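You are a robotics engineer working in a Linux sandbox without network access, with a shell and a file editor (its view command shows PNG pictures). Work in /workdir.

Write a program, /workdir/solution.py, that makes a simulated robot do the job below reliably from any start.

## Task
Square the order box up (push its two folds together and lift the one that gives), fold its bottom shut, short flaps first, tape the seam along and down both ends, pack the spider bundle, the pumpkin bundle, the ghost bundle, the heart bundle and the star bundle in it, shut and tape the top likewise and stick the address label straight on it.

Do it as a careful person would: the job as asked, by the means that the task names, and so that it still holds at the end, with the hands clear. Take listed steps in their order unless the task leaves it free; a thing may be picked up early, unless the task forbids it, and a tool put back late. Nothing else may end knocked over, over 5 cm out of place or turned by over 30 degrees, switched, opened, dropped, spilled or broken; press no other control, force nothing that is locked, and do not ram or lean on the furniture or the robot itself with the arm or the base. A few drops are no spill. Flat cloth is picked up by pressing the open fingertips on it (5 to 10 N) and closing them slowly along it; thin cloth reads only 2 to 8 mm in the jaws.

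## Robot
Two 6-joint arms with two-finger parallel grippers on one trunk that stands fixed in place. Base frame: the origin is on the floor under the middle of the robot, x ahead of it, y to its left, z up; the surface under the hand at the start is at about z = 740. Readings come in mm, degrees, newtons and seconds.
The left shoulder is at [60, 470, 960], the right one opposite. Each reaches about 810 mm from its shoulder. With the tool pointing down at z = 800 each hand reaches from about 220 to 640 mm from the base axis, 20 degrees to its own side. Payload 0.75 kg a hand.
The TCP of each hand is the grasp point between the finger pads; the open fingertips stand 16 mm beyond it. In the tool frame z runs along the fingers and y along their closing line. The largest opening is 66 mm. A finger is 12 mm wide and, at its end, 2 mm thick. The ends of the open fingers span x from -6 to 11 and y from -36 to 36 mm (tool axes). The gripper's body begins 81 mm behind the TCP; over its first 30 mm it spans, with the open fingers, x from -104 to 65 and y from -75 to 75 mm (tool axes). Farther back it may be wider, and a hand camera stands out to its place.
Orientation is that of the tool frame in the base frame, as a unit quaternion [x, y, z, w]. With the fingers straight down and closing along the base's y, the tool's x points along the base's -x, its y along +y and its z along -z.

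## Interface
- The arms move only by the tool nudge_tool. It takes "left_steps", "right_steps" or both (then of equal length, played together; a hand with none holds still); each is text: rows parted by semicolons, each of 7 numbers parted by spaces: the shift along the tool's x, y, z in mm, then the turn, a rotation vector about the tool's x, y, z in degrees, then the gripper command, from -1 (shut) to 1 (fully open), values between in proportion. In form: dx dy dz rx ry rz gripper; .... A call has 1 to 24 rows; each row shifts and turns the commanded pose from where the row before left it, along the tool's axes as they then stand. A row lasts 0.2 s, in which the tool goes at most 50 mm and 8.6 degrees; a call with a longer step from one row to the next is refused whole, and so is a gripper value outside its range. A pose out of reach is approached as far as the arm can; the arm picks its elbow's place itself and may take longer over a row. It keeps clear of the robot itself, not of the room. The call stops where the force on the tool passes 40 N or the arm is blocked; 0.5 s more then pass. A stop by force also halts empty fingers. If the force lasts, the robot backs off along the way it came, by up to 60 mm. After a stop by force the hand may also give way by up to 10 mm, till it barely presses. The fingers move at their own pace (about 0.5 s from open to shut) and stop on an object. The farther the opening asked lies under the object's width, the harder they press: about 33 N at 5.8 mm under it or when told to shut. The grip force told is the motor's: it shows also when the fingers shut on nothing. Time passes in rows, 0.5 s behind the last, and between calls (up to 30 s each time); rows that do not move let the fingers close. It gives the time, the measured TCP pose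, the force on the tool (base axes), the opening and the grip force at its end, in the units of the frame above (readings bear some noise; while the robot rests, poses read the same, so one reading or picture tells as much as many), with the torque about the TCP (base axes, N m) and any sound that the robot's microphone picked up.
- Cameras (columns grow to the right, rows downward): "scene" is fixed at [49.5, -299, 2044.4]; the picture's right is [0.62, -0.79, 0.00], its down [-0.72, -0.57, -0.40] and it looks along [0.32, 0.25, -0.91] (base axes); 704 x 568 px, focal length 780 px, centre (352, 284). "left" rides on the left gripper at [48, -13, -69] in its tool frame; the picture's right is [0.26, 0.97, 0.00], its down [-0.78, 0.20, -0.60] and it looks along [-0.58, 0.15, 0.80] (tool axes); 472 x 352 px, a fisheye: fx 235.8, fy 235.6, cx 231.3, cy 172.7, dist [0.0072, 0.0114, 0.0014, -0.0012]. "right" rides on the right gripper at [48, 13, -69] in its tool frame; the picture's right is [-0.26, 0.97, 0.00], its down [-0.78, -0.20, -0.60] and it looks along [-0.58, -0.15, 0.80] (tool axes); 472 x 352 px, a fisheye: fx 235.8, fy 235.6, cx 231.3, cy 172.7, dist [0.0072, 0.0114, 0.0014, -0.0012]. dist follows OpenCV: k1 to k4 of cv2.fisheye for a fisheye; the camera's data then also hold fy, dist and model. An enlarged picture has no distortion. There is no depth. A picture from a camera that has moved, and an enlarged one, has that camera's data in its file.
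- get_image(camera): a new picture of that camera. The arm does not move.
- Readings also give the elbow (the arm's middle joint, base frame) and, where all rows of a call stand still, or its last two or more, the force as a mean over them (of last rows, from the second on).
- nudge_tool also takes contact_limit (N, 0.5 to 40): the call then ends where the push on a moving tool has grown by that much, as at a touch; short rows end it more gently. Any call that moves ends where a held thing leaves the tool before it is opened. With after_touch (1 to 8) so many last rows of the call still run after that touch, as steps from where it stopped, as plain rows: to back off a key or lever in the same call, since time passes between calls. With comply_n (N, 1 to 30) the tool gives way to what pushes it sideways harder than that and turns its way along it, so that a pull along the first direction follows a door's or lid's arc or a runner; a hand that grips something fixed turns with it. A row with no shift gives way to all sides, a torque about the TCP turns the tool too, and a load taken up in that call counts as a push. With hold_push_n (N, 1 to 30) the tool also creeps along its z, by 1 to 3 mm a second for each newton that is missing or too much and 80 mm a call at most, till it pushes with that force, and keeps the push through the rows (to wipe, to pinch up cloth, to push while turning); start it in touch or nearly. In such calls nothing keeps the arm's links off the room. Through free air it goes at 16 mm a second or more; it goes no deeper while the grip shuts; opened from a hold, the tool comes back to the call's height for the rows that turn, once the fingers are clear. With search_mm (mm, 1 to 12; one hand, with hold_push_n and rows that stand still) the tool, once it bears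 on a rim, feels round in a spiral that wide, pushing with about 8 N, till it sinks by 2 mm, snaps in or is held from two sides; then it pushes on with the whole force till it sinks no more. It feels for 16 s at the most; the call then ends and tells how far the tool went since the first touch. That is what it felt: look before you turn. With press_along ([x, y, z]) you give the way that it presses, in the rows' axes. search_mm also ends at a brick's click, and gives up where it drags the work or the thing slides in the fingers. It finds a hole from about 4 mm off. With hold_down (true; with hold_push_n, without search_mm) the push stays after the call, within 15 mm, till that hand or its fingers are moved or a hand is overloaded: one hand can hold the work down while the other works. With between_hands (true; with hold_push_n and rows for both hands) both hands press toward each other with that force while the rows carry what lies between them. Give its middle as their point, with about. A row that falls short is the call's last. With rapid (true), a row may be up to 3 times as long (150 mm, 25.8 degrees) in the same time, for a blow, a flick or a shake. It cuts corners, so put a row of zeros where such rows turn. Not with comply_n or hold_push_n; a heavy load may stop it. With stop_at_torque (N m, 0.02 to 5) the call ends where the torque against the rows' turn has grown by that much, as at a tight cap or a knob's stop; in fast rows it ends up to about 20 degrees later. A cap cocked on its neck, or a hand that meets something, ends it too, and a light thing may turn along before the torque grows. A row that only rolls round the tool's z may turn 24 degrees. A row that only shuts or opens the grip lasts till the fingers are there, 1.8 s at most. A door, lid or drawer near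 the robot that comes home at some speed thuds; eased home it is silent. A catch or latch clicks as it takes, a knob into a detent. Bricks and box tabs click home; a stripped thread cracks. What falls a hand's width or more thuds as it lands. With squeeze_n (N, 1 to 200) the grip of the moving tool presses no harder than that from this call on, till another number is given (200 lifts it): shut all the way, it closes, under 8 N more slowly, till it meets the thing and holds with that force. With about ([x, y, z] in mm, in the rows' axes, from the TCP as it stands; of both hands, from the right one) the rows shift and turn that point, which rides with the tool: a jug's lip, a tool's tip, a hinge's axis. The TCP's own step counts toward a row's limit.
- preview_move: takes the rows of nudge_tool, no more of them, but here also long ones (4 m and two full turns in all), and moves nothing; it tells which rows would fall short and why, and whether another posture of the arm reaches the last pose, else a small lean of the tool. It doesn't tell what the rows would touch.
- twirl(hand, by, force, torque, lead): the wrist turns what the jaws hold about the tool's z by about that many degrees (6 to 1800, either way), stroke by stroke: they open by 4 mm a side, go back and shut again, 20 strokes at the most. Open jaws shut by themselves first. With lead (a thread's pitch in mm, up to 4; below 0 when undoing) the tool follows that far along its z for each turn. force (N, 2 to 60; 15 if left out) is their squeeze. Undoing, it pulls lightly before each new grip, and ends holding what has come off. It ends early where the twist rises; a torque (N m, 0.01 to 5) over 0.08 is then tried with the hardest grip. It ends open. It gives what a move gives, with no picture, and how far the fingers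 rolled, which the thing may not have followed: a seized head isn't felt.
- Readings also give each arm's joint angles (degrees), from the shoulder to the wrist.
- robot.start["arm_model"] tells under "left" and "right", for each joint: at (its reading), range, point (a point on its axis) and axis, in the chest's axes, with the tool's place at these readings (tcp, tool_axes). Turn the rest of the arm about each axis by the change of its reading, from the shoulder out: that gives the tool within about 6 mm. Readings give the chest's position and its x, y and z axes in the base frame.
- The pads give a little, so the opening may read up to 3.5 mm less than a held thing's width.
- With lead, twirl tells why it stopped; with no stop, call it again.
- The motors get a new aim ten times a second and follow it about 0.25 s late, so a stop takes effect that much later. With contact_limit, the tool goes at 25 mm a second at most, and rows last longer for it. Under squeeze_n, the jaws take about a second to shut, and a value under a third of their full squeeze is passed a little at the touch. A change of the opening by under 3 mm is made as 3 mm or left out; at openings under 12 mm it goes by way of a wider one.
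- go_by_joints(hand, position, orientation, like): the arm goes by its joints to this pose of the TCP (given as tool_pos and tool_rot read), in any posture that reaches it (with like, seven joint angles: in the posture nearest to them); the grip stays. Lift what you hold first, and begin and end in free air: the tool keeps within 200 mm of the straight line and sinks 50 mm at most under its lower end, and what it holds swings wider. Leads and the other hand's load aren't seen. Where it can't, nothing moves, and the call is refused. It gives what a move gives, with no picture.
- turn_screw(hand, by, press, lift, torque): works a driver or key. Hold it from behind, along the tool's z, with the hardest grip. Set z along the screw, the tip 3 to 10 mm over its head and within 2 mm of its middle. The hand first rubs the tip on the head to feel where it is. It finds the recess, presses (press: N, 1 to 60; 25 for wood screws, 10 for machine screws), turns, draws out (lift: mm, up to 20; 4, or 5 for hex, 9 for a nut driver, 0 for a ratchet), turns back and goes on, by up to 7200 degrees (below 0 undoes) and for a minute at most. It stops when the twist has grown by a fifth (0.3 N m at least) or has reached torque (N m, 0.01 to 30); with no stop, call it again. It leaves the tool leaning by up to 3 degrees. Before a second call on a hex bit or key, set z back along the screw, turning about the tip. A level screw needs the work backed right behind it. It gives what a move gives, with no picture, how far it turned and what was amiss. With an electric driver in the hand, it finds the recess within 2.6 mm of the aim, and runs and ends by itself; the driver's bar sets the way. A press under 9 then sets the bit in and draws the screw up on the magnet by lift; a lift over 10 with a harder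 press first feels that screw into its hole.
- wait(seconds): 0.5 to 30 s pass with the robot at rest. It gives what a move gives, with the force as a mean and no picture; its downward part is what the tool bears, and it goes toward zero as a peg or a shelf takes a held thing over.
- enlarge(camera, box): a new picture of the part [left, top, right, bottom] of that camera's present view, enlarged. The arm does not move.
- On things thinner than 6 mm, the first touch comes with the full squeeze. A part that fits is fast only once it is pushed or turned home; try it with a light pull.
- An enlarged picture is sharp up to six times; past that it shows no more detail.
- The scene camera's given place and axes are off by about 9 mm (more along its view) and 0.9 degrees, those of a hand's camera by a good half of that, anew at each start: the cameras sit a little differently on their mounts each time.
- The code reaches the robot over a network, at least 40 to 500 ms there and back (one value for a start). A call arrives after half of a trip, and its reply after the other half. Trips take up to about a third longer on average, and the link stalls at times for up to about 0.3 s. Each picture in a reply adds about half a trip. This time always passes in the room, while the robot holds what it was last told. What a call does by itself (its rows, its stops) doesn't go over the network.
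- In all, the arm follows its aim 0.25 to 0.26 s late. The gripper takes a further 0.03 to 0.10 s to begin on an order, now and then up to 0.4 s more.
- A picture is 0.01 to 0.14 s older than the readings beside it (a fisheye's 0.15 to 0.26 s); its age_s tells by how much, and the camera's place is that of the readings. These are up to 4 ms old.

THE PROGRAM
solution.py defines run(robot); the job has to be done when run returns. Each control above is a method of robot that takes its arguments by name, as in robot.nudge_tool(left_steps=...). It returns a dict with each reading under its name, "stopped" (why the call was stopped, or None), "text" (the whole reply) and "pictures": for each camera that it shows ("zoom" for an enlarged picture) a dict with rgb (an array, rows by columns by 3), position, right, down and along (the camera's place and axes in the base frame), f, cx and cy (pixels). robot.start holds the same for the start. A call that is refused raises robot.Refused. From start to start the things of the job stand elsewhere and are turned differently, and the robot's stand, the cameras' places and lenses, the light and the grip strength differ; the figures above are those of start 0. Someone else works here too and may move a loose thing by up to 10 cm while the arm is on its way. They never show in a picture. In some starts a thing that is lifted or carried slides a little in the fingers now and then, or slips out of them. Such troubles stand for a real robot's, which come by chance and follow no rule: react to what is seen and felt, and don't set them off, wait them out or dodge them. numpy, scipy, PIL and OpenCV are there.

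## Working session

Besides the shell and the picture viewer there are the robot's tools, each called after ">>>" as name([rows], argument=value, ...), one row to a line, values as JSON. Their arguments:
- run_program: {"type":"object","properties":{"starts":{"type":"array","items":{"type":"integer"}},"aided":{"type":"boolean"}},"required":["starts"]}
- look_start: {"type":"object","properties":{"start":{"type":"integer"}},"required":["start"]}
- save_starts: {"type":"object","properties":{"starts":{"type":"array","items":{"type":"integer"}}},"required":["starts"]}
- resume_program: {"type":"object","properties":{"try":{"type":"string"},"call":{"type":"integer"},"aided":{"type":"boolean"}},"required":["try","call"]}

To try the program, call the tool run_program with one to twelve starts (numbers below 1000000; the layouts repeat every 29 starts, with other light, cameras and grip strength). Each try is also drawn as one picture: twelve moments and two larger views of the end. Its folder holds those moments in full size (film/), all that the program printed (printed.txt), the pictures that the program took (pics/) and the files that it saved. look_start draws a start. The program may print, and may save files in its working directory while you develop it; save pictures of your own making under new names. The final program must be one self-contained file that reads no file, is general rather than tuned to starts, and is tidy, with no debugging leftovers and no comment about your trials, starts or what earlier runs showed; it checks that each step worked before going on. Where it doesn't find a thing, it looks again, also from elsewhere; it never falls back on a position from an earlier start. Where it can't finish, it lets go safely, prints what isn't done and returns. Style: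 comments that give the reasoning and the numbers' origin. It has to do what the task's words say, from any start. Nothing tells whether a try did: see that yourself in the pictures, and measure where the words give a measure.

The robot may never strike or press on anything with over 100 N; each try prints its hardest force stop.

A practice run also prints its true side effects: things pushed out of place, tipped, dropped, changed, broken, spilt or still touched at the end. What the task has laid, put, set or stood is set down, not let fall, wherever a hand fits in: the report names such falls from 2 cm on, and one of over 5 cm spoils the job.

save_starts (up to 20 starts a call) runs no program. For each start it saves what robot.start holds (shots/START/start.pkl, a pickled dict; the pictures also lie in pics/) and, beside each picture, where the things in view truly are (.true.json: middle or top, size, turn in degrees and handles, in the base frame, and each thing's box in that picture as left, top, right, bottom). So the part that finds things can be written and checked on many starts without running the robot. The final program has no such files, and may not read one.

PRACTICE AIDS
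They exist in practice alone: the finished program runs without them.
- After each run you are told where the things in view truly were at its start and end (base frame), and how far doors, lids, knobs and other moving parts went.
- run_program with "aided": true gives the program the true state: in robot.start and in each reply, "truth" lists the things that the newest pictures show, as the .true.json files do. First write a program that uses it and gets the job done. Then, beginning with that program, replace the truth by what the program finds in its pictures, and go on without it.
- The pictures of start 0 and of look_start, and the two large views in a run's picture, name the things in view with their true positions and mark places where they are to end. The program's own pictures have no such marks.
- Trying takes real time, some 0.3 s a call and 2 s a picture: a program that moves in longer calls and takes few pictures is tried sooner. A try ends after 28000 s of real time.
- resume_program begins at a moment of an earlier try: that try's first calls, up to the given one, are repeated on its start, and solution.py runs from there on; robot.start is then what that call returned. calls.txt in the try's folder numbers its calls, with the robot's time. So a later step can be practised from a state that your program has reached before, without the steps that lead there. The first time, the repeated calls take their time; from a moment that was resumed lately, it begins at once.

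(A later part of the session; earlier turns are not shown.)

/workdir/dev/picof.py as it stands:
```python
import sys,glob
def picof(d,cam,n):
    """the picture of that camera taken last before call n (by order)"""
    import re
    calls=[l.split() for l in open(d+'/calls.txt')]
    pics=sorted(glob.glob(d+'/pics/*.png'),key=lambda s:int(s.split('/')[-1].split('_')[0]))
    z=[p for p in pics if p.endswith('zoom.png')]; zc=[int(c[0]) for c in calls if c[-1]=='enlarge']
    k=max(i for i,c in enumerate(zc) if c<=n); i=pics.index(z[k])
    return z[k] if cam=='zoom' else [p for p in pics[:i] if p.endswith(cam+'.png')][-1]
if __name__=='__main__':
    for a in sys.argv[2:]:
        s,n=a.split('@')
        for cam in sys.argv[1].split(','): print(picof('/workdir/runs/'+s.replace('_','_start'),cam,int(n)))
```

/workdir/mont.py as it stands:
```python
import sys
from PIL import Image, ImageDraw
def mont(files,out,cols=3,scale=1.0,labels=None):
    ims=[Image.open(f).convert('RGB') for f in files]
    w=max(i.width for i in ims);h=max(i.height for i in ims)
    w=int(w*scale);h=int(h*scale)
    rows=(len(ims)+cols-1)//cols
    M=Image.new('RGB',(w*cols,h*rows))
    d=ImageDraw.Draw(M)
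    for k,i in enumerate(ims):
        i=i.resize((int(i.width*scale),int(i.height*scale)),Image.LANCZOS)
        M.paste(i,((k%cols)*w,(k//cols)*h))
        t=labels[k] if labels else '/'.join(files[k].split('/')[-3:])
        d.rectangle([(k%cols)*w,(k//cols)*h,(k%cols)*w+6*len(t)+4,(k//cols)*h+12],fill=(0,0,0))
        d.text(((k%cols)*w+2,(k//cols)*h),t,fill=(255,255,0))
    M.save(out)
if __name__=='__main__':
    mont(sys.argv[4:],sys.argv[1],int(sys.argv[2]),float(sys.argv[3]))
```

```bash
cd /workdir; python3 dev/picof.py zoom,scene,left 083_126@610 083_126@613 083_126@619; grep -nE "^ *(60[7-9]|61[0-9]|62[0-5]) " runs/083_start126/calls.txt | cut -c1-100; sed -n 140,438p src/2_vision.py
```

```text
/workdir/runs/083_start126/pics/667_zoom.png
/workdir/runs/083_start126/pics/657_scene.png
/workdir/runs/083_start126/pics/659_left.png
/workdir/runs/083_start126/pics/667_zoom.png
/workdir/runs/083_start126/pics/657_scene.png
/workdir/runs/083_start126/pics/659_left.png
/workdir/runs/083_start126/pics/667_zoom.png
/workdir/runs/083_start126/pics/657_scene.png
/workdir/runs/083_start126/pics/659_left.png
607:607 1276.0 s nudge_tool
608:608 1277.2 s nudge_tool
609:609 1277.3 s enlarge
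610:610 1277.4 s enlarge
611:611 1283.7 s nudge_tool
612:612 1283.7 s get_image
613:613 1287.8 s nudge_tool
614:614 1293.1 s nudge_tool
615:615 1293.2 s get_image
616:616 1296.2 s nudge_tool
617:617 1302.8 s nudge_tool
618:618 1302.9 s get_image
619:619 1307.7 s nudge_tool
620:620 1313.4 s nudge_tool
621:621 1313.4 s get_image
622:622 1317.3 s nudge_tool
623:623 1323.6 s nudge_tool
624:624 1323.7 s get_image
625:625 1328.1 s nudge_tool
    windows = np.lib.stride_tricks.sliding_window_view(rgb, 13, axis=1)
    inner, outer = windows[..., :4].mean(-1), windows[..., -4:].mean(-1)
    step = np.nan_to_num(likeness(inner) - likeness(outer)) > 0.4
    # The edge lies where the colour is halfway between both sides: the area under the profile tells where.
    change = (inner - outer)[..., None]
    share = ((windows - outer[..., None]) * change).sum(2) / ((change ** 2).sum(2) + 1e-6)
    off = np.nan_to_num(share.sum(-1) / 2 - 3.25, nan=9)
    cost = np.where(step & (np.abs(off) < 0.6), np.abs(s[6:-6] + off), np.inf)
    rows, best = np.arange(len(cost)), cost.argmin(1)
    found = line._replace(pixel=line.pixel + (s[6:-6][best] + off[rows, best])[:, None] * line.normal)
    return found.only(np.isfinite(cost[rows, best]))


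class Fit(NamedTuple):
    x: np.ndarray
    covariance: np.ndarray
    points: int         # outline points in sight
    share: float        # the part of them that lies on an edge in the picture
    surprise: float     # how far the result is from the prior, as a squared Mahalanobis distance

    @property
    def good(self):
        return self.points > 25 and self.share > 0.6 and self.surprise < 60


def fit_outline(views, solids_at, eyes_at, likeness, prior, covariance, start=None, reaches=(20, 13, 8, 5, 3, 3)):
    """Bring a model's outline onto the edges in the views, weighed against a Gaussian prior on its parameters.

    The search for edges narrows from round to round, and what stays far off counts less and less.
    """
    x = np.array(prior if start is None else start, float)
    information = np.linalg.inv(covariance)
    for reach in reaches:
        solids, eyes = solids_at(x), eyes_at(x)
        lines = [outline_of(solids, view, eye) for view, eye in zip(views, eyes)]
        edges = [find_edges(view, line, likeness, reach) if len(line.solid) else line for view, line in zip(views, lines)]

        def misses(x):
            solids = solids_at(x)
            return np.concatenate([((view.pixels(edge.points(solids), eye) - edge.pixel) * edge.normal).sum(1)
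                                   for view, eye, edge in zip(views, eyes_at(x), edges)])

        miss = misses(x)
        slope = np.column_stack([(misses(x + 0.01 * e) - miss) / 0.01 for e in np.eye(len(x))])
        scale, step = max(reach / 4, 0.8), np.zeros(len(x))
        for _ in range(6):
            weight = 1 / (1 + ((miss + slope @ step) / scale) ** 2) / max(scale, 2) ** 2
            normal = slope.T @ (slope * weight[:, None]) + information
            step = -np.linalg.solve(normal, slope.T @ (weight * miss) + information @ (x - prior))
        x += step
    points = sum(len(line.solid) for line in lines)
    share = (np.abs(miss + slope @ step) < 1.5).sum() / max(points, 1)
    return Fit(x, np.linalg.inv(normal), points, share, (x - prior) @ information @ (x - prior))


def rough_shift(views, solids, middle, likeness, mm, deg):
    """Try shifts and turns of a thing on the table; gives (x, y, yaw) of the one whose outline shows best."""
    shifts = np.linspace(-mm, mm, 2 * math.ceil(mm / 7) + 1)
    shifts = np.array(list(itertools.product(shifts, shifts, [0])))
    yaws = np.linspace(-deg, deg, 2 * math.ceil(deg / 4) + 1)
    score = -0.02 * (norm(shifts) / mm)[None] - 0.02 * np.abs(yaws / deg)[:, None]
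    for view in views:
        line = outline_of(solids, view, view.eye, 16)
        if len(line.solid) < 5:
            continue
        points = line.points(solids)
        # Probes 6 mm to either side of the outline, fixed to the thing, bridge the gaps of the grid.
        aside = view.rays(line.pixel + line.normal) - view.rays(line.pixel)
        for i, yaw in enumerate(yaws):
            inner, outer = (likeness(view.sample(view.pixels(
                (points + side * unit(aside) - middle) @ spin(2, yaw).T + middle + shifts[:, None]))) for side in (-6, 6))
            score[i] += np.nan_to_num(inner - outer).mean(1)
    i, j = np.unravel_index(score.argmax(), score.shape)
    return np.array([*shifts[j, :2], yaws[i]])


class Plan:
    """Views laid onto a level plane, so that lengths and angles on it can be read off."""

    def __init__(self, views, middle, size, mm):
        self.mm, self.origin = mm, np.array([middle[0] - size[0] / 2, middle[1] - size[1] / 2, middle[2]])
        i, j = np.meshgrid(np.arange(0, size[0], mm), np.arange(0, size[1], mm))
        points = self.points = self.origin + np.stack([i, j, 0 * i], axis=-1)
        self.rgb, best = np.full(points.shape, np.nan, np.float32), np.zeros(i.shape)
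        for view in views:
            # Each point is taken from the view that looks down on it most steeply.
            rgb, steep = view.sample(view.pixels(points)), unit(view.eye.p - points)[..., 2]
            better = np.isfinite(rgb[..., 0]) & (steep > best)
            self.rgb[better], best[better] = rgb[better], steep[better]

    def point(self, column, row):
        return self.origin + [column * self.mm, row * self.mm, 0]

    def best_match(self, image, polygons, yaws, rim=14, depth=200, within=math.inf):
        """Place (x, y, yaw) and score (1 at best) where the image is 0 on a rim round the polygons, and 1 that deep in.
        It is sought within so many mm of the plan's middle."""
        image = np.nan_to_num(2 * image - 1).astype(np.float32)
        allowed = (norm(self.points - self.points.mean((0, 1))) < within).astype(np.uint8)
        r = int((max(norm(polygon).max() for polygon in polygons) + rim) / self.mm) + 2
        inside = np.zeros((8 * r + 4, 8 * r + 4), np.uint8)         # drawn four times as fine
        for polygon in polygons:
            cv2.fillPoly(inside, [(4 * (polygon / self.mm + r) + 1.5).round().astype(np.int32)], 1)
        around = (cv2.distanceTransform(1 - inside, cv2.DIST_L2, 5) < 4 * rim / self.mm) & (inside == 0)
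        inside = inside * (cv2.distanceTransform(inside, cv2.DIST_L2, 5) < 4 * depth / self.mm)
        kernel = cv2.resize(8 * (inside / inside.sum() - around / around.sum()), None, fx=0.25, fy=0.25, interpolation=cv2.INTER_AREA)
        best = (None, -2)
        for yaw in yaws:
            turned = cv2.warpAffine(kernel, cv2.getRotationMatrix2D((r, r), -float(yaw), 1), kernel.shape)
            _, score, _, at = cv2.minMaxLoc(cv2.filter2D(image, -1, turned, borderType=cv2.BORDER_CONSTANT), allowed)
            if score > best[1]:
                best = (np.array([*self.point(*at)[:2], yaw]), score)
        return best


def at_place(solids, place):
    return solids.placed(np.array([*place[:2], 0]), spin(2, place[2]))


def refine(views, solids, likeness, place):
    """The place (x, y, yaw) of a thing from its outline, starting some mm off; None if the outline does not show."""
    fit = fit_outline(views, lambda x: at_place(solids, x), lambda x: [view.eye for view in views], likeness,
                      place, np.diag([15.0, 15.0, 6.0]) ** 2, reaches=(13, 8, 5, 3, 3))
    return fit.x if fit.good else None


# ---------------------------------------------------------------- what is known of the robot's errors and the box

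# Where the top corner of an open finger shows in its camera, on the plane of the fingertips (tool axes).
FINGER_CORNER = np.array([8.2, 33.6, 0.0])


class Rig:
    """One Gaussian estimate of the errors in the readings, and of where the box stands.

    The box has known sizes and stands on a known table, so every picture of it measures the camera's true pose.
    For each arm: offsets of the six joints, shift and turn of the shoulder, shift and turn of the camera's mount.
    The spreads follow the robot's description (some mm, and 2 to 6 degrees at the hand, mostly from the wrist).
    """
    PART = {'left': np.arange(18), 'right': np.arange(18, 36), 'scene': np.arange(36, 42), 'box': np.arange(42, 45)}
    ARM_SPREAD = [0.8, 0.6, 0.6, 2.2, 1.8, 1.8, 4, 4, 4, 0.5, 0.8, 0.3, 5, 5, 5, 0.4, 0.4, 0.4]
    PLAY = 0.25     # degrees by which each joint may lie off its reading from one picture to the next

    def __init__(self):
        self.x = np.zeros(45)
        self.covariance = np.diag(np.array(2 * self.ARM_SPREAD + [9, 9, 14, 0.6, 0.6, 0.6] + [100, 100, 30], float) ** 2)

    def tool(self, hand, q, x=None):
        """Where the fingertips truly are when the joints read q."""
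        error = (self.x if x is None else x)[self.PART[hand]]
        pose, base = forward(hand, q + error[:6]), turn(error[9:12])
        return Pose(SHOULDER[hand] + error[6:9] + base @ (pose.p - SHOULDER[hand]), base @ pose.R)

    def joints(self, hand, pose):
        """What the joints will read when the fingertips truly are at this pose; None if it is out of reach."""
        error = self.x[self.PART[hand]]
        back = turn(-error[9:12])
        q = inverse(hand, Pose(SHOULDER[hand] + back @ (pose.p - SHOULDER[hand] - error[6:9]), back @ pose.R))
        return None if q is None else q - error[:6]

    def eye(self, view, x=None, play=0):
        error = (self.x if x is None else x)[self.PART[view.camera]]
        if view.camera == 'scene':
            return Pose(view.told.p + error[:3], turn(error[3:]) @ view.told.R)
        read, true = forward(view.camera, view.joints), self.tool(view.camera, view.joints + play, x)
        return Pose(true.p + true.R @ (read.R.T @ (view.told.p - read.p) + error[12:15]),
                    true.R @ turn(error[15:]) @ read.R.T @ view.told.R)

    def update(self, miss, spread):
        """A Kalman step: miss(x) would be zero but for noise of that spread. An unlikely miss is left out."""
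        now = miss(self.x)
        slope = np.column_stack([(miss(self.x + 0.01 * e) - now) / 0.01 for e in np.eye(len(self.x))])
        weight = np.linalg.inv(slope @ self.covariance @ slope.T + spread ** 2 * np.eye(len(now)))
        if now @ weight @ now < 25:
            gain = self.covariance @ slope.T @ weight
            self.x -= gain @ now
            self.covariance -= gain @ slope @ self.covariance

    def see_fingers(self, views):
        """The open fingers' top corners tell how the camera sits. Only the fingers are dark in all of the views."""
        view, read = views[0], forward(views[0].camera, views[0].joints)
        brightest = np.max([v.rgb.mean(-1) / np.percentile(v.rgb, 75) for v in views], axis=0).astype(np.float32)
        for side in (-1, 1):
            spots = np.stack(np.meshgrid(np.arange(-14, 32, 0.2), side * np.arange(12, 64, 0.2), 0, indexing='ij'), -1)[:, :, 0]
            pixels = view.pixels(read.p + spots @ read.R.T, view.told).astype(np.float32)
            shade = cv2.remap(brightest, pixels[..., 0], pixels[..., 1], cv2.INTER_LINEAR)
            patches = cv2.connectedComponents(np.uint8(shade < np.percentile(shade, (3, 60)).mean()))[1]
            finger = patches == np.bincount(patches[patches > 0], minlength=1).argmax()
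            corner = pixels[finger][(spots[finger] @ [1, -0.2 * side, 0]).argmax()]

            def miss(x):
                tool = self.tool(view.camera, view.joints, x)
                return view.pixels(tool.p + tool.R @ (FINGER_CORNER * [1, side, 1]), self.eye(view, x)) - corner
            self.update(miss, 1.2)


# The box, as measured in the pictures: inside 220 x 150, walls 90 high, flaps 75 long, card 3.5 thick.
# The long flaps are hinged one thickness farther out than the short ones, so that they lie on top.
HALF_LONG, HALF_WIDE, CARD, FLAP = 110.0, 75.0, 3.5, 75.0
LONG_HINGE, SHORT_HINGE = 46.5, 42.75       # from the walls' middle
FLAT = 2.0                                  # the angle between the walls of the flat box


class Box:
    """The box's shape. Its x runs along the long walls and its z toward the end that is being worked on.

    The flaps' angles (0 straight, 90 shut) go round: long at -y, short at +x, long at +y, short at -x.
    """

    def __init__(self):
        self.lying = True
        self.shear = FLAT
        self.flaps = np.zeros(4)
        self.far_flaps = 0.0

    @staticmethod
    def upright():
        """Square and open, standing on its shut bottom."""
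        box = Box()
        box.lying, box.shear, box.far_flaps = False, 90.0, 90.0
        return box

    def axes(self, yaw):
        return spin(2, yaw) @ spin(0, 90 if self.lying else 0)

    def middle(self, place, shear=None):
        """A lying box is placed by its lowest wall, which stays put while the others swing."""
        if self.lying:
            swing = heading(self.shear if shear is None else shear) * HALF_WIDE
            return np.array([*place[:2], TABLE + CARD]) + self.axes(place[2]) @ swing
        return np.array([*place[:2], TABLE + LONG_HINGE + max(FLAP * cos(self.far_flaps) - 0.8, CARD / 2)])

    def panels(self, place, change=np.zeros(8)):
        """Walls and flaps at (x, y, yaw); change: of height, two tilts, shear and the four flaps."""
        shear = self.shear + change[3]
        across, items = heading(shear), []
        sides = ((-HALF_WIDE * across, X, HALF_LONG, LONG_HINGE), (HALF_LONG * X, across, HALF_WIDE, SHORT_HINGE),
                 (HALF_WIDE * across, -X, HALF_LONG, LONG_HINGE), (-HALF_LONG * X, -across, HALF_WIDE, SHORT_HINGE))
        for (inner, along, half, hinge), angle in zip(sides, self.flaps + change[4:]):
            out = np.array([along[1], -along[0], 0])
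            wall = inner + out * CARD / 2
            items.append((wall, np.array([along, -out, Z]).T, (half + 1, CARD / 2, hinge - 0.5)))
            for end, a in ((Z, angle), (-Z, self.far_flaps)):
                way, face = end * cos(a) - out * sin(a), out * cos(a) + end * sin(a)
                items.append((wall + end * hinge + way * (FLAP - 0.6) / 2, np.array([along, face, way]).T,
                              (half - 2, CARD / 2, (FLAP - 0.6) / 2)))
        return Solids.of(items).placed(self.middle(place, shear) + change[0] * Z,
                                       turn([change[1], change[2], 0]) @ self.axes(place[2]))


def fit_box(rig, box, views, moved=(0, 0), shear=1.0, flaps=3.0, tilt=0.4):
    """Fit the box in the views and, if it is found, improve the rig's estimate and the box's shape.

    moved: mm and degrees by which it may have slid; shear, flaps, tilt: the degrees by which these are unsure.
    If it does not fit well there, it is sought as far off as someone may have pushed it.
    """
    cameras = list(dict.fromkeys(view.camera for view in views))
    used = np.concatenate([Rig.PART[name] for name in ['box'] + cameras])
    n = len(used)
    extra = np.r_[0.7 + 2 * tilt, tilt, tilt, shear, np.broadcast_to(flaps, 4), np.repeat([Rig.PLAY + view.play for view in views], 6)]
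    prior = np.r_[rig.x[used], 0 * extra]
    cache = {}

    def solids_at(x):
        key = (*x[:3], *x[n:n + 8])
        if key not in cache:
            cache[key] = box.panels(x[:3], x[n:n + 8])
        return cache[key]

    def eyes_at(x):
        full = rig.x.copy()
        full[used] = x[:n]
        return [rig.eye(view, full, play) for view, play in zip(views, x[n + 8:].reshape(-1, 6))]

    def attempt(mm, deg):
        known = rig.covariance + np.diag(np.r_[np.zeros(42), mm, mm, deg] / 2) ** 2
        covariance = np.diag(np.r_[np.zeros(n), extra ** 2])
        covariance[:n, :n] = known[np.ix_(used, used)]
        start = prior.copy()
        if mm > 10:
            start[:3] += rough_shift(views, solids_at(prior), np.r_[prior[:2], 0], card_like, mm, deg)
        return fit_outline(views, solids_at, eyes_at, card_like, prior, covariance, start), known

    fit, known = attempt(*moved)
    if fit.share < 0.85 or not fit.good:
        wide = attempt(*np.maximum(moved, (120, 32)))
        # A short piece of the outline would fit in many places.
        if wide[0].points > 100 and wide[0].good * wide[0].share > fit.good * fit.share:
            fit, known = wide
    if fit.good:
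        # The rest of the estimate follows through its correlation with what was fitted.
        before = known[np.ix_(used, used)]
        gain = known[:, used] @ np.linalg.inv(before)
        rig.x += gain @ (fit.x - prior)[:n]
        rig.covariance = known + gain @ (fit.covariance[:n, :n] - before) @ gain.T
        box.shear += fit.x[n + 3]
        box.flaps = box.flaps + fit.x[n + 4:n + 8]
        for view, eye in zip(views, eyes_at(fit.x)):
            view.eye = eye
    return fit
```

```bash
cd /workdir; sed -n 785,880p runs/083_start133/log.txt | cut -c1-260; ls runs/083_start133/state*
```

```text
695 label [ 632.8 -265.7   -3. ] None
698 lay_label/take_label r [ 563 -265  872] err [ 0.1 -2.6 -3.1] F [0 0 2] w 30 q [  35   28  114 -116   41 -129]
699 lay_label/take_label r [ 568 -261  816] err [0.3 1.4 1. ] F [-3 -2  2] w 30 q [  35   37  112 -125   45 -118]
700 take_label/settle r [ 569 -263  815] err [ 0.7 -0.8  0. ] F [-3 -2  2] w 30 q [  34   37  113 -127   45 -117]
701 lay_label/take_label r [ 597 -264  820] err [ 0.2 -0.3  0.7] F [-3 -1  2] w 30 q [  32   39  107 -125   41 -122]
702 take_label/grip r [ 599 -265  822] err [ 2.4 -0.7  3. ] F [-8 -4 10] w 0 q [  32   39  106 -125   42 -122]
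703 lay_label/take_label r [ 607 -264  920] err [-0.8  0.5 -5.3] F [ 1  1 -3] w 0 q [  31   26  105 -107   35 -145]
703 label None
705 lay_label/approach r [422 -80 943] err [ 0.9  0.  -3. ] F [-6 -2  0] w 0 q [ 26  42  69  63  89 -22]
706 lay_label/approach l [355  21 898] err [ 0.1  0.7 -0.2] F [ 3 -5 -1] w 0 q [ 56  18 101   3  25  87]
709   fit r+l+s ok  113 0.86 s0 [385.5 -91.7 -56.5] shear 91 [90. 90. 90. 90.] | wall [ 322.1 -135.1  788.2] | true 
710 again/lay_label r [425 -83 903] err [ 0.5 -0.4 -0.8] F [0 1 0] w 0 q [ 25  45  71  63  87 -27]
711 held label 10 1.00 [ 0.2  0.9 -0.4  1.1  0.3] None
712 label [ 676.4 -285.1  -16.5] 0.19
713 again/lay_label r [ 436 -100  846] err [-0.6  1.1  1.8] F [-4  0  1] w 0 q [ 23  52  71  63  86 -34]
714 again/lay_label l [408 -60 855] err [-0.  -1.6  1.8] F [-3  4  0] w 0 q [56 39 75  2 30 88]
715 again/lay_label l [407 -57 835] err [-1.2  1.5 -3.1] F [ 5 -6 12] w 0 q [56 40 76  3 28 87]
716 again/lay_label r [ 437 -101  845] err [ 1.2 -0.1 -0.1] F [-1  0  1] w 12 q [ 23  52  71  63  86 -34]
717 again/lay_label r [ 455 -133  857] err [-2.5  0.5 -4. ] F [ 0  0 -1] w 12 q [ 19  52  68  61  91 -33]
718 again/lay_label l [408 -59 853] err [-0.1  0.1 -5.3] F [ 0  1 -3] w 0 q [56 39 75  3 31 87]
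719 rub_label/park r [ 269 -651 1002] err [-1.1  9.   1.7] F [ 4 -2  1] w 66 q [-42 -15 115   1  82 -42]
720 again/rub_label l [418 -71 857] err [ 1.2 -0.1 -1.1] F [-4  6  1] w 0 q [56 42 69  3 33 87]
721 again/rub_label l [ 441 -108  846] err [ 0.6 -0.1 -0.4] F [-2  2 -2] w 0 q [56 53 49  3 42 87]
722 again/rub_label l [391 -34 843] err [-0.9  1.  -3.3] F [ 0  1 -3] w 0 q [56 35 85  3 25 87]
723 again/rub_label l [458 -95 846] err [ 0.2  1.9 -0.3] F [-1  1 -3] w 0 q [54 53 50  4 42 85]
724 again/rub_label l [408 -21 843] err [-0.3  2.9 -3.5] F [ 0 -1 -2] w 0 q [54 35 85  7 26 82]
725 again/rub_label l [ 425 -119  852] err [ 0.6 -0.   5.8] F [-2  3 -2] w 0 q [58 53 49  1 43 90]
726 again/rub_label l [376 -46 845] err [ 0.5 -0.2 -1.3] F [ 0  0 -2] w 0 q [58 35 84  1 26 90]
727 again/rub_label l [382 -20 908] err [-1.5  1.  -0.7] F [ 2 -4 -1] w 0 q [56 26 86  2 32 88]
729 rub_label/park l [ 271  657 1002] err [ 0.8 -2.9  2.1] F [3 3 0] w 66 q [-42 -15 114   3  80 -46]
730   fit s BAD 39 0.49 s18 [385.5 -91.7 -56.5] shear 91 [90. 90. 90. 90.] | wall [ 322.1 -135.1  788.2] | true 
730 label [510.3 -39.6 110.8] 0.28
730 label None [385.5 -91.7 -56.5] None 
730 the label does not lie straight on the box; trying again ['rub_label']
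731 again/back_off r [ 267 -648 1002] err [-0.8  2.6 -0.7] F [ 2 -3  2] w 66 q [-42 -16 116   1  82 -42]
732 again/back_off r [ 267 -650 1027] err [-0.5  0.7 -0.5] F [ 1  0 -3] w 66 q [-42 -17 111   1  86 -42]
733 again/back_off r [ 267 -651 1027] err [-0.4  0.6 -0. ] F [ 1 -1 -2] w 66 q [-42 -17 111   1  86 -42]
734 again/back_off l [ 271  655 1002] err [ 0.7 -1.1  0. ] F [2 3 0] w 66 q [-42 -15 114   3  80 -46]
735 again/back_off l [ 271  656 1029] err [ 0.9 -0.3  2.1] F [ 0  0 -3] w 66 q [-42 -16 109   3  85 -46]
736 again/back_off l [ 271  656 1030] err [ 1.  -0.1  2.6] F [ 0 -1 -1] w 66 q [-42 -16 109   3  85 -46]
737 find_box/park l [270 660 999] err [ 0.4  0.2 -0.8] F [0 0 2] w 66 q [-43 -13 113   3  81 -45]
738 find_box/park r [ 266 -660  998] err [-3.6  0.4 -2.5] F [1 0 3] w 66 q [-43 -14 115   0  81 -43]
740 glance/look_from l [327 122 967] err [1.7 2.4 1.8] F [1 0 1] w 66 q [ 28   6 125  90  57  -5]
742 glance/park l [ 269  660 1003] err [-0.9  0.4  2.5] F [ 1 -1 -2] w 66 q [-43 -14 113   3  80 -46]
743 glance/look_from r [ 352 -298  971] err [ 2.5  1.3 -5.2] F [0 0 1] w 66 q [ -1   6 118  55  85 -15]
745 glance/park r [ 269 -654 1003] err [-1.2  5.9  3.1] F [ 1  0 -1] w 66 q [-42 -15 114   0  82 -42]
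745   fit s+l+r ok  302 0.96 s3 [376.1 -64.5 -54.2] shear 91 [88. 90. 88. 90.] | wall [ 314.8 -110.8  788.2] | true 
745 found [376.1 -64.5 -54.2] {'lying': False, 'shear': np.float64(91.35909354688094), 'flaps': array([88.2, 90. , 88. , 90. ]), 'far_flaps': 90}
746 rub_label/park r [ 269 -658 1004] err [-1.3  1.8  4.3] F [-1  2 -2] w 66 q [-42 -15 114   0  82 -42]
748 again/rub_label l [402 -43 852] err [-4.4 -0.4 -6.4] F [-3  5  1] w 0 q [56 36 80  1 28 91]
749 again/rub_label l [430 -78 840] err [-1.5  0.7 -5.8] F [-1  1 -2] w 0 q [56 46 64  1 35 91]
750 again/rub_label l [379 -10 841] err [-1.2 -2.9 -5.2] F [ 0  1 -2] w 0 q [56 31 93  0 22 92]
751 again/rub_label l [449 -67 843] err [ 1.3  0.2 -3.5] F [-2  2 -1] w 0 q [54 46 64  3 35 87]
752 again/rub_label l [397   3 843] err [ 0.8 -1.3 -3.1] F [ 0 -1 -2] w 0 q [54 30 93  4 21 86]
753 again/rub_label l [414 -90 841] err [-1.8 -0.2 -5.2] F [-1  1 -2] w 0 q [58 46 63 -1 36 94]
754 again/rub_label l [364 -21 843] err [ 0.1 -1.9 -3.3] F [ 0  0 -2] w 0 q [59 30 93 -5 22 99]
755 again/rub_label l [370   4 904] err [-1.3 -2.2 -4.6] F [ 3 -4 -1] w 0 q [57 22 94  0 29 92]
757 rub_label/park l [ 270  661 1002] err [0.1 1.3 2.5] F [3 2 0] w 66 q [-43 -14 113   3  80 -46]
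758   fit s ok  47 0.87 s6 [383.4 -59.4 -51.1] shear 91 [88. 90. 89. 90.] | wall [ 324.7 -108.8  788.2] | true 
758 label [413.8 -38.  129.7] 0.31
758 label None [383.4 -59.4 -51.1] None 
758 the label does not lie straight on the box; trying again ['rub_label']
759 again/back_off r [ 270 -664 1009] err [ 0.3 -2.8  2.6] F [-2  1 -2] w 66 q [-43 -15 113   0  81 -43]
760 again/back_off r [ 268 -664 1031] err [-1.3 -3.1 -0.9] F [ 0  1 -3] w 66 q [-43 -15 109   0  87 -43]
761 again/back_off r [ 268 -664 1031] err [-1.3 -3.4 -0.5] F [ 0  0 -2] w 66 q [-43 -15 109   0  87 -43]
762 again/back_off l [ 269  660 1002] err [-0.3 -0.2  0.2] F [2 2 1] w 66 q [-43 -14 113   3  80 -46]
763 again/back_off l [ 269  661 1030] err [-0.1  0.2  3.3] F [ 1  1 -2] w 66 q [-43 -15 108   3  86 -46]
764 again/back_off l [ 269  661 1031] err [-0.1  0.2  3.7] F [ 1  1 -3] w 66 q [-43 -15 108   3  86 -46]
765 find_box/park l [271 659 997] err [ 0.9 -1.  -2.5] F [0 1 2] w 66 q [-42 -14 113   3  80 -44]
766 find_box/park r [ 268 -662  993] err [-1.8 -1.7 -6.6] F [1 1 2] w 66 q [-43 -13 114   0  82 -43]
768 glance/look_from l [324 153 968] err [0.2 0.9 3.5] F [1 1 2] w 66 q [ 23   4 128  87  61  -7]
770 glance/park l [ 272  660 1003] err [1.9 0.4 3.4] F [ 0  1 -2] w 66 q [-42 -14 113   3  80 -45]
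771 glance/look_from r [ 351 -268  978] err [ 3.6 -1.7  1.5] F [0 0 1] w 66 q [  4   5 118  58  83 -12]
773 glance/park r [ 272 -661 1000] err [ 1.7 -1.3  0.1] F [ 0  0 -3] w 66 q [-43 -14 113   0  82 -43]
773   fit s+l+r ok  295 0.96 s1 [384.8 -62.2 -50.7] shear 92 [88. 90. 88. 90.] | wall [ 326.7 -112.4  788.2] | true 
773 found [384.8 -62.2 -50.7] {'lying': False, 'shear': np.float64(91.54839754449367), 'flaps': array([87.9, 90. , 87.7, 89.9]), 'far_flaps': 90}
774 rub_label/park r [ 271 -662 1002] err [ 1.1 -2.4  2.2] F [ 2 -2  0] w 66 q [-43 -14 113   0  82 -43]
776 again/rub_label l [414 -38 852] err [ 0.2  1.  -6.5] F [ 1 -1  2] w 0 q [56 37 79 -4 29 98]
777 again/rub_label l [438 -74 844] err [-3.  -1.  -2.4] F [-1  1 -2] w 0 q [56 46 64 -1 35 94]
778 again/rub_label l [385  -6 843] err [-0.9 -1.3 -3.1] F [ 0  0 -2] w 0 q [ 56  30  93  -6  22 100]
779 again/rub_label l [457 -61 843] err [ 0.3 -0.8 -3.6] F [-1  1 -2] w 0 q [53 46 64  1 35 91]
780 again/rub_label l [400   7 844] err [-1.3 -1.  -2.3] F [ 0  0 -2] w 0 q [54 30 94 -3 21 95]
781 again/rub_label l [424 -86 844] err [-1.5 -0.4 -2. ] F [-1  1 -3] w 0 q [58 46 63 -4 36 98]
782 again/rub_label l [370 -19 843] err [-0.4 -1.7 -3.7] F [-1  1 -2] w 0 q [ 59  31  92 -10  23 106]
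783 again/rub_label l [375   6 906] err [-0.8 -1.4 -2.7] F [ 3 -4  0] w 0 q [57 22 94 -4 29 98]
785 rub_label/park l [ 268  657 1001] err [-2.1 -2.8  1.1] F [4 2 0] w 66 q [-43 -15 114   3  80 -46]
786   fit s ok  49 0.82 s3 [387.  -57.8 -47.9] shear 91 [88. 90. 87. 90.] | wall [ 331.3 -110.6  788.2] | true 
786 label [414.6 -34.2 132.9] 0.33
786 label None [387.  -57.8 -47.9] None 
786 FAILED stick the label on Trouble('the label does not lie straight on the box') [('stick_label', 2545), ('again', 2773), ('again', 1814), ('rub_label', 2624)]
786 wall 06:27:06 cpu 99
runs/083_start133/state_111_204.4.pkl
runs/083_start133/state_127_248.1.pkl
runs/083_start133/state_161_331.5.pkl
runs/083_start133/state_175_355.0.pkl
runs/083_start133/state_184_373.9.pkl
runs/083_start133/state_238_475.8.pkl
runs/083_start133/state_254_525.4.pkl
runs/083_start133/state_278_591.8.pkl
runs/083_start133/state_31_70.8.pkl
runs/083_start133/state_339_746.9.pkl
runs/083_start133/state_379_819.1.pkl
runs/083_start133/state_431_929.4.pkl
runs/083_start133/state_474_1017.5.pkl
runs/083_start133/state_517_1097.2.pkl
runs/083_start133/state_536_1134.2.pkl
runs/083_start133/state_553_1178.1.pkl
runs/083_start133/state_584_1254.9.pkl
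runs/083_start133/state_600_1283.2.pkl
runs/083_start133/state_610_1304.0.pkl
runs/083_start133/state_661_1400.5.pkl
runs/083_start133/state_677_1450.1.pkl
runs/083_start133/state_693_1481.1.pkl
runs/083_start133/state_81_151.2.pkl
runs/083_start133/state_95_178.4.pkl
```

```bash
cd /workdir; python3 dev/picof.py zoom 083_133@730 083_133@758 083_133@786 083_133@709; ls runs/083_start133/pics | tail -20; ls runs/083_start126/pics | grep png | sed -n '/^66[5-9]\|^67[0-9]/p'; python3 mont.py v/a.png 3 0.8 $(python3 dev/picof.py zoom 083_133@730 083_133@758 083_133@786) runs/083_start133/fit_730_s.jpg runs/083_start133/fit_773_l.jpg runs/083_start133/fit_773_r.jpg
```

```text
/workdir/runs/083_start133/pics/792_zoom.png
/workdir/runs/083_start133/pics/820_zoom.png
/workdir/runs/083_start133/pics/848_zoom.png
/workdir/runs/083_start133/pics/770_zoom.png
773_zoom.json
773_zoom.png
792_zoom.json
792_zoom.png
801_scene.json
801_scene.png
803_left.json
803_left.png
806_right.json
806_right.png
820_zoom.json
820_zoom.png
829_scene.json
829_scene.png
831_left.json
831_left.png
834_right.json
834_right.png
848_zoom.json
848_zoom.png
666_zoom.png
667_zoom.png
669_left.png
672_left.png
675_left.png
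678_left.png
```

View /workdir/v/a.png

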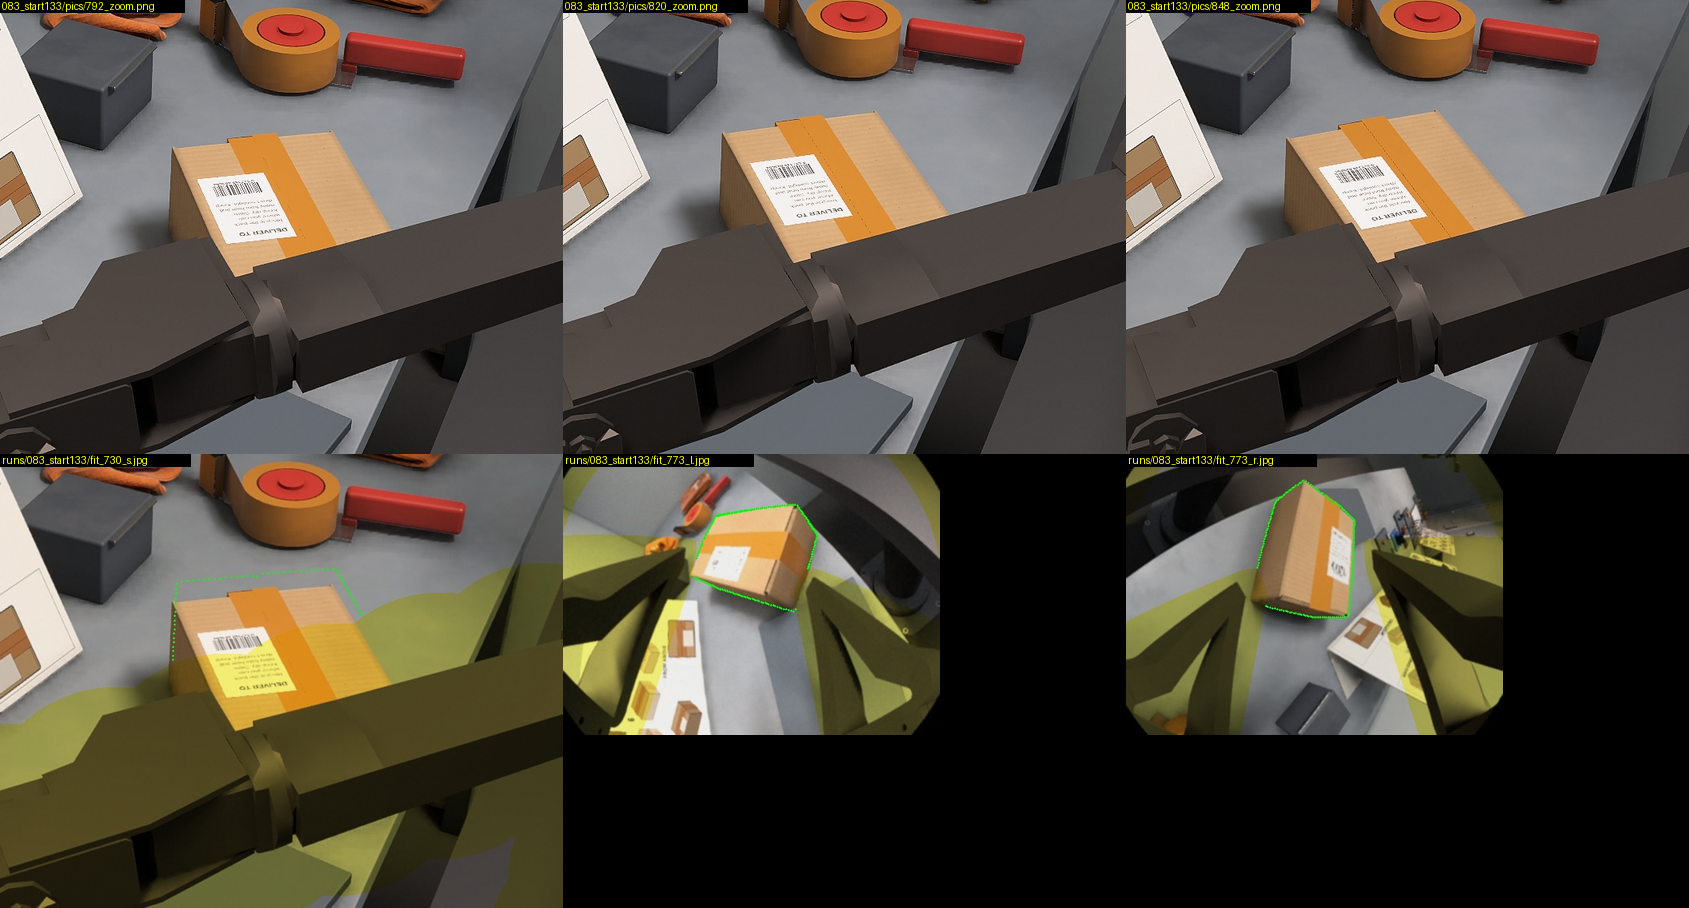

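```bash
cd /workdir; P=runs/083_start126/pics; python3 mont.py v/a.png 3 0.9 $P/666_zoom.png $P/667_zoom.png $P/669_left.png $P/672_left.png $P/675_left.png $P/678_left.png; for s in 126 131 133 134 137 139 140 143 144 138 124 129; do echo "== $s"; sed -n '/===== 13/,$p' runs/083_start$s/log.txt | grep -E "fit |label \[|label None|held label" | cut -c1-110 | tail -6; done
```

```text
== 126
== 131
629 label None
636   fit r+l+s ok  83 0.93 s1 [386.4 -88.5 -56.1] shear 91 [89. 90. 88. 90.] | wall [ 323.3 -132.2  788.2] | 
638 held label 57 1.00 [ 3.3 -1.6  1.3  0.1 -1.1] None
656   fit s ok  116 0.91 s6 [384.2 -80.2 -52.5] shear 91 [89. 90. 88. 90.] | wall [ 324.1 -127.8  788.2] | tru
656 label [416.6 -58.8 128.3] 0.88
656 label [416.6 -58.8 128.3] [384.2 -80.2 -52.5] None 
== 133
758 label [413.8 -38.  129.7] 0.31
758 label None [383.4 -59.4 -51.1] None 
773   fit s+l+r ok  295 0.96 s1 [384.8 -62.2 -50.7] shear 92 [88. 90. 88. 90.] | wall [ 326.7 -112.4  788.2] |
786   fit s ok  49 0.82 s3 [387.  -57.8 -47.9] shear 91 [88. 90. 87. 90.] | wall [ 331.3 -110.6  788.2] | true
786 label [414.6 -34.2 132.9] 0.33
786 label None [387.  -57.8 -47.9] None 
== 134
664   fit r+l+s ok  114 0.85 s1 [394.6 -78.9 -55.9] shear 91 [89. 90. 90. 90.] | wall [ 331.6 -122.7  788.2] |
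666 held label 12 0.92 [ 1.5  0.2  0.1  3.7 -0.2] None
667 label [ 613.6 -281.1   13.5] 0.15
685   fit s ok  171 0.89 s16 [389.2 -62.7 -52.8] shear 91 [89. 90. 91. 90.] | wall [ 328.8 -110.1  788.2] | tr
685 label [419.5 -36.6 128. ] 0.85
685 label [419.5 -36.6 128. ] [389.2 -62.7 -52.8] None 
== 137
1101 label None
1108   fit r+l+s ok  89 0.93 s1 [382.5 -92.4 -54.9] shear 91 [89. 90. 88. 90.] | wall [ 320.4 -137.5  788.2] |
1110 held label 59 1.00 [ 2.5  1.1  1.1  0.9 -1. ] None
1128   fit s ok  121 0.95 s6 [388.  -94.1 -51.1] shear 91 [89. 90. 88. 90.] | wall [ 329.1 -143.3  788.2] | tr
1128 label [421.1 -67.2 128.9] 0.88
1128 label [421.1 -67.2 128.9] [388.  -94.1 -51.1] None 
== 139
794 label None
801   fit r+l+s ok  141 0.95 s1 [396.7 -78.8 -54.9] shear 91 [88. 90. 89. 90.] | wall [ 334.5 -123.8  788.2] |
803 held label 59 0.92 [ 3.3 -0.1  1.4  0.8 -1.5] None
821   fit s ok  134 0.87 s17 [391.1 -61.4 -51.7] shear 91 [88. 90. 89. 90.] | wall [ 331.6 -109.9  788.2] | tr
821 label [424.5 -38.2 128.3] 0.83
821 label [424.5 -38.2 128.3] [391.1 -61.4 -51.7] None 
== 140
699 label None
706   fit r+l+s ok  92 0.96 s0 [ 393.4 -112.2  -49.2] shear 91 [88. 90. 89. 90.] | wall [ 335.8 -163.   788.2]
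708 held label 59 1.00 [-0.9  1.8  0.5  1.4 -1. ] None
726   fit s ok  157 0.96 s18 [387.5 -97.1 -44.1] shear 91 [88. 90. 89. 90.] | wall [ 334.7 -152.7  788.2] | tr
726 label [414.2 -66.1 135.9] 0.87
726 label [414.2 -66.1 135.9] [387.5 -97.1 -44.1] None 
== 143
887 label None
893   fit r+l+s ok  106 0.87 s1 [394.8 -82.2 -55.4] shear 91 [87. 90. 89. 90.] | wall [ 332.5 -127.1  788.2] |
895 held label 52 1.00 [ 1.6  1.8  0.4  0.2 -0. ] None
913   fit s ok  115 0.88 s4 [395.  -75.7 -53.5] shear 91 [86. 90. 89. 90.] | wall [ 334.3 -122.6  788.2] | tru
913 label [428.5 -49.9 126.5] 0.84
913 label [428.5 -49.9 126.5] [395.  -75.7 -53.5] None 
== 144
654 label None
661   fit r+l+s ok  127 0.91 s0 [393.1 -59.7 -62.2] shear 91 [90. 90. 89. 90.] | wall [325.6 -96.2 788.2] | tr
663 held label 31 0.84 [1.1 2.2 0.5 0.3 0.3] None
681   fit s ok  144 0.97 s3 [396.6 -53.8 -60.3] shear 91 [90. 90. 89. 90.] | wall [330.3 -92.5 788.2] | true 
681 label [429.6 -34.5 119.7] 0.87
681 label [429.6 -34.5 119.7] [396.6 -53.8 -60.3] None 
== 138
670 label None
676   fit r+l+s ok  105 0.88 s0 [335.2 -28.6 -48.1] shear 91 [89. 90. 88. 90.] | wall [278.7 -80.6 788.2] | tr
678 held label 22 1.00 [-2.7  1.6 -0.3  1.  -0.7] None
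696   fit s ok  155 0.92 s7 [346.9 -31.1 -46.5] shear 91 [90. 90. 87. 90.] | wall [292.2 -85.  788.2] | true 
696 label [374.6  -2.6 132.7] 0.80
696 label [374.6  -2.6 132.7] [346.9 -31.1 -46.5] None 
== 124
721 label None
728   fit r+l+s ok  83 0.81 s0 [ 325.5 -142.3  -35.7] shear 91 [86. 90. 89. 90.] | wall [ 281.5 -205.2  788.2]
730 held label 57 0.98 [ 0.3  0.9  0.7  0.2 -1.2] None
748   fit s ok  127 0.92 s2 [ 326.5 -143.2  -34.1] shear 91 [86. 90. 89. 90.] | wall [ 284.1 -207.2  788.2] | 
748 label [ 348.1 -110.9  145.9] 0.88
748 label [ 348.1 -110.9  145.9] [ 326.5 -143.2  -34.1] None 
== 129
645 label None
651   fit r+l+s ok  87 0.83 s0 [394.8 -59.7 -62.7] shear 91 [88. 90. 89. 90.] | wall [327.2 -96.  788.2] | tru
653 held label 52 1.00 [-0.3 -0.1  0.7  0.3 -0.5] None
671   fit s ok  118 0.88 s5 [403.  -63.8 -61. ] shear 91 [86. 90. 89. 90.] | wall [ 336.5 -102.1  788.2] | tru
671 label [434.8 -45.6 119. ] 0.76
671 label [434.8 -45.6 119. ] [403.  -63.8 -61. ] None 
```

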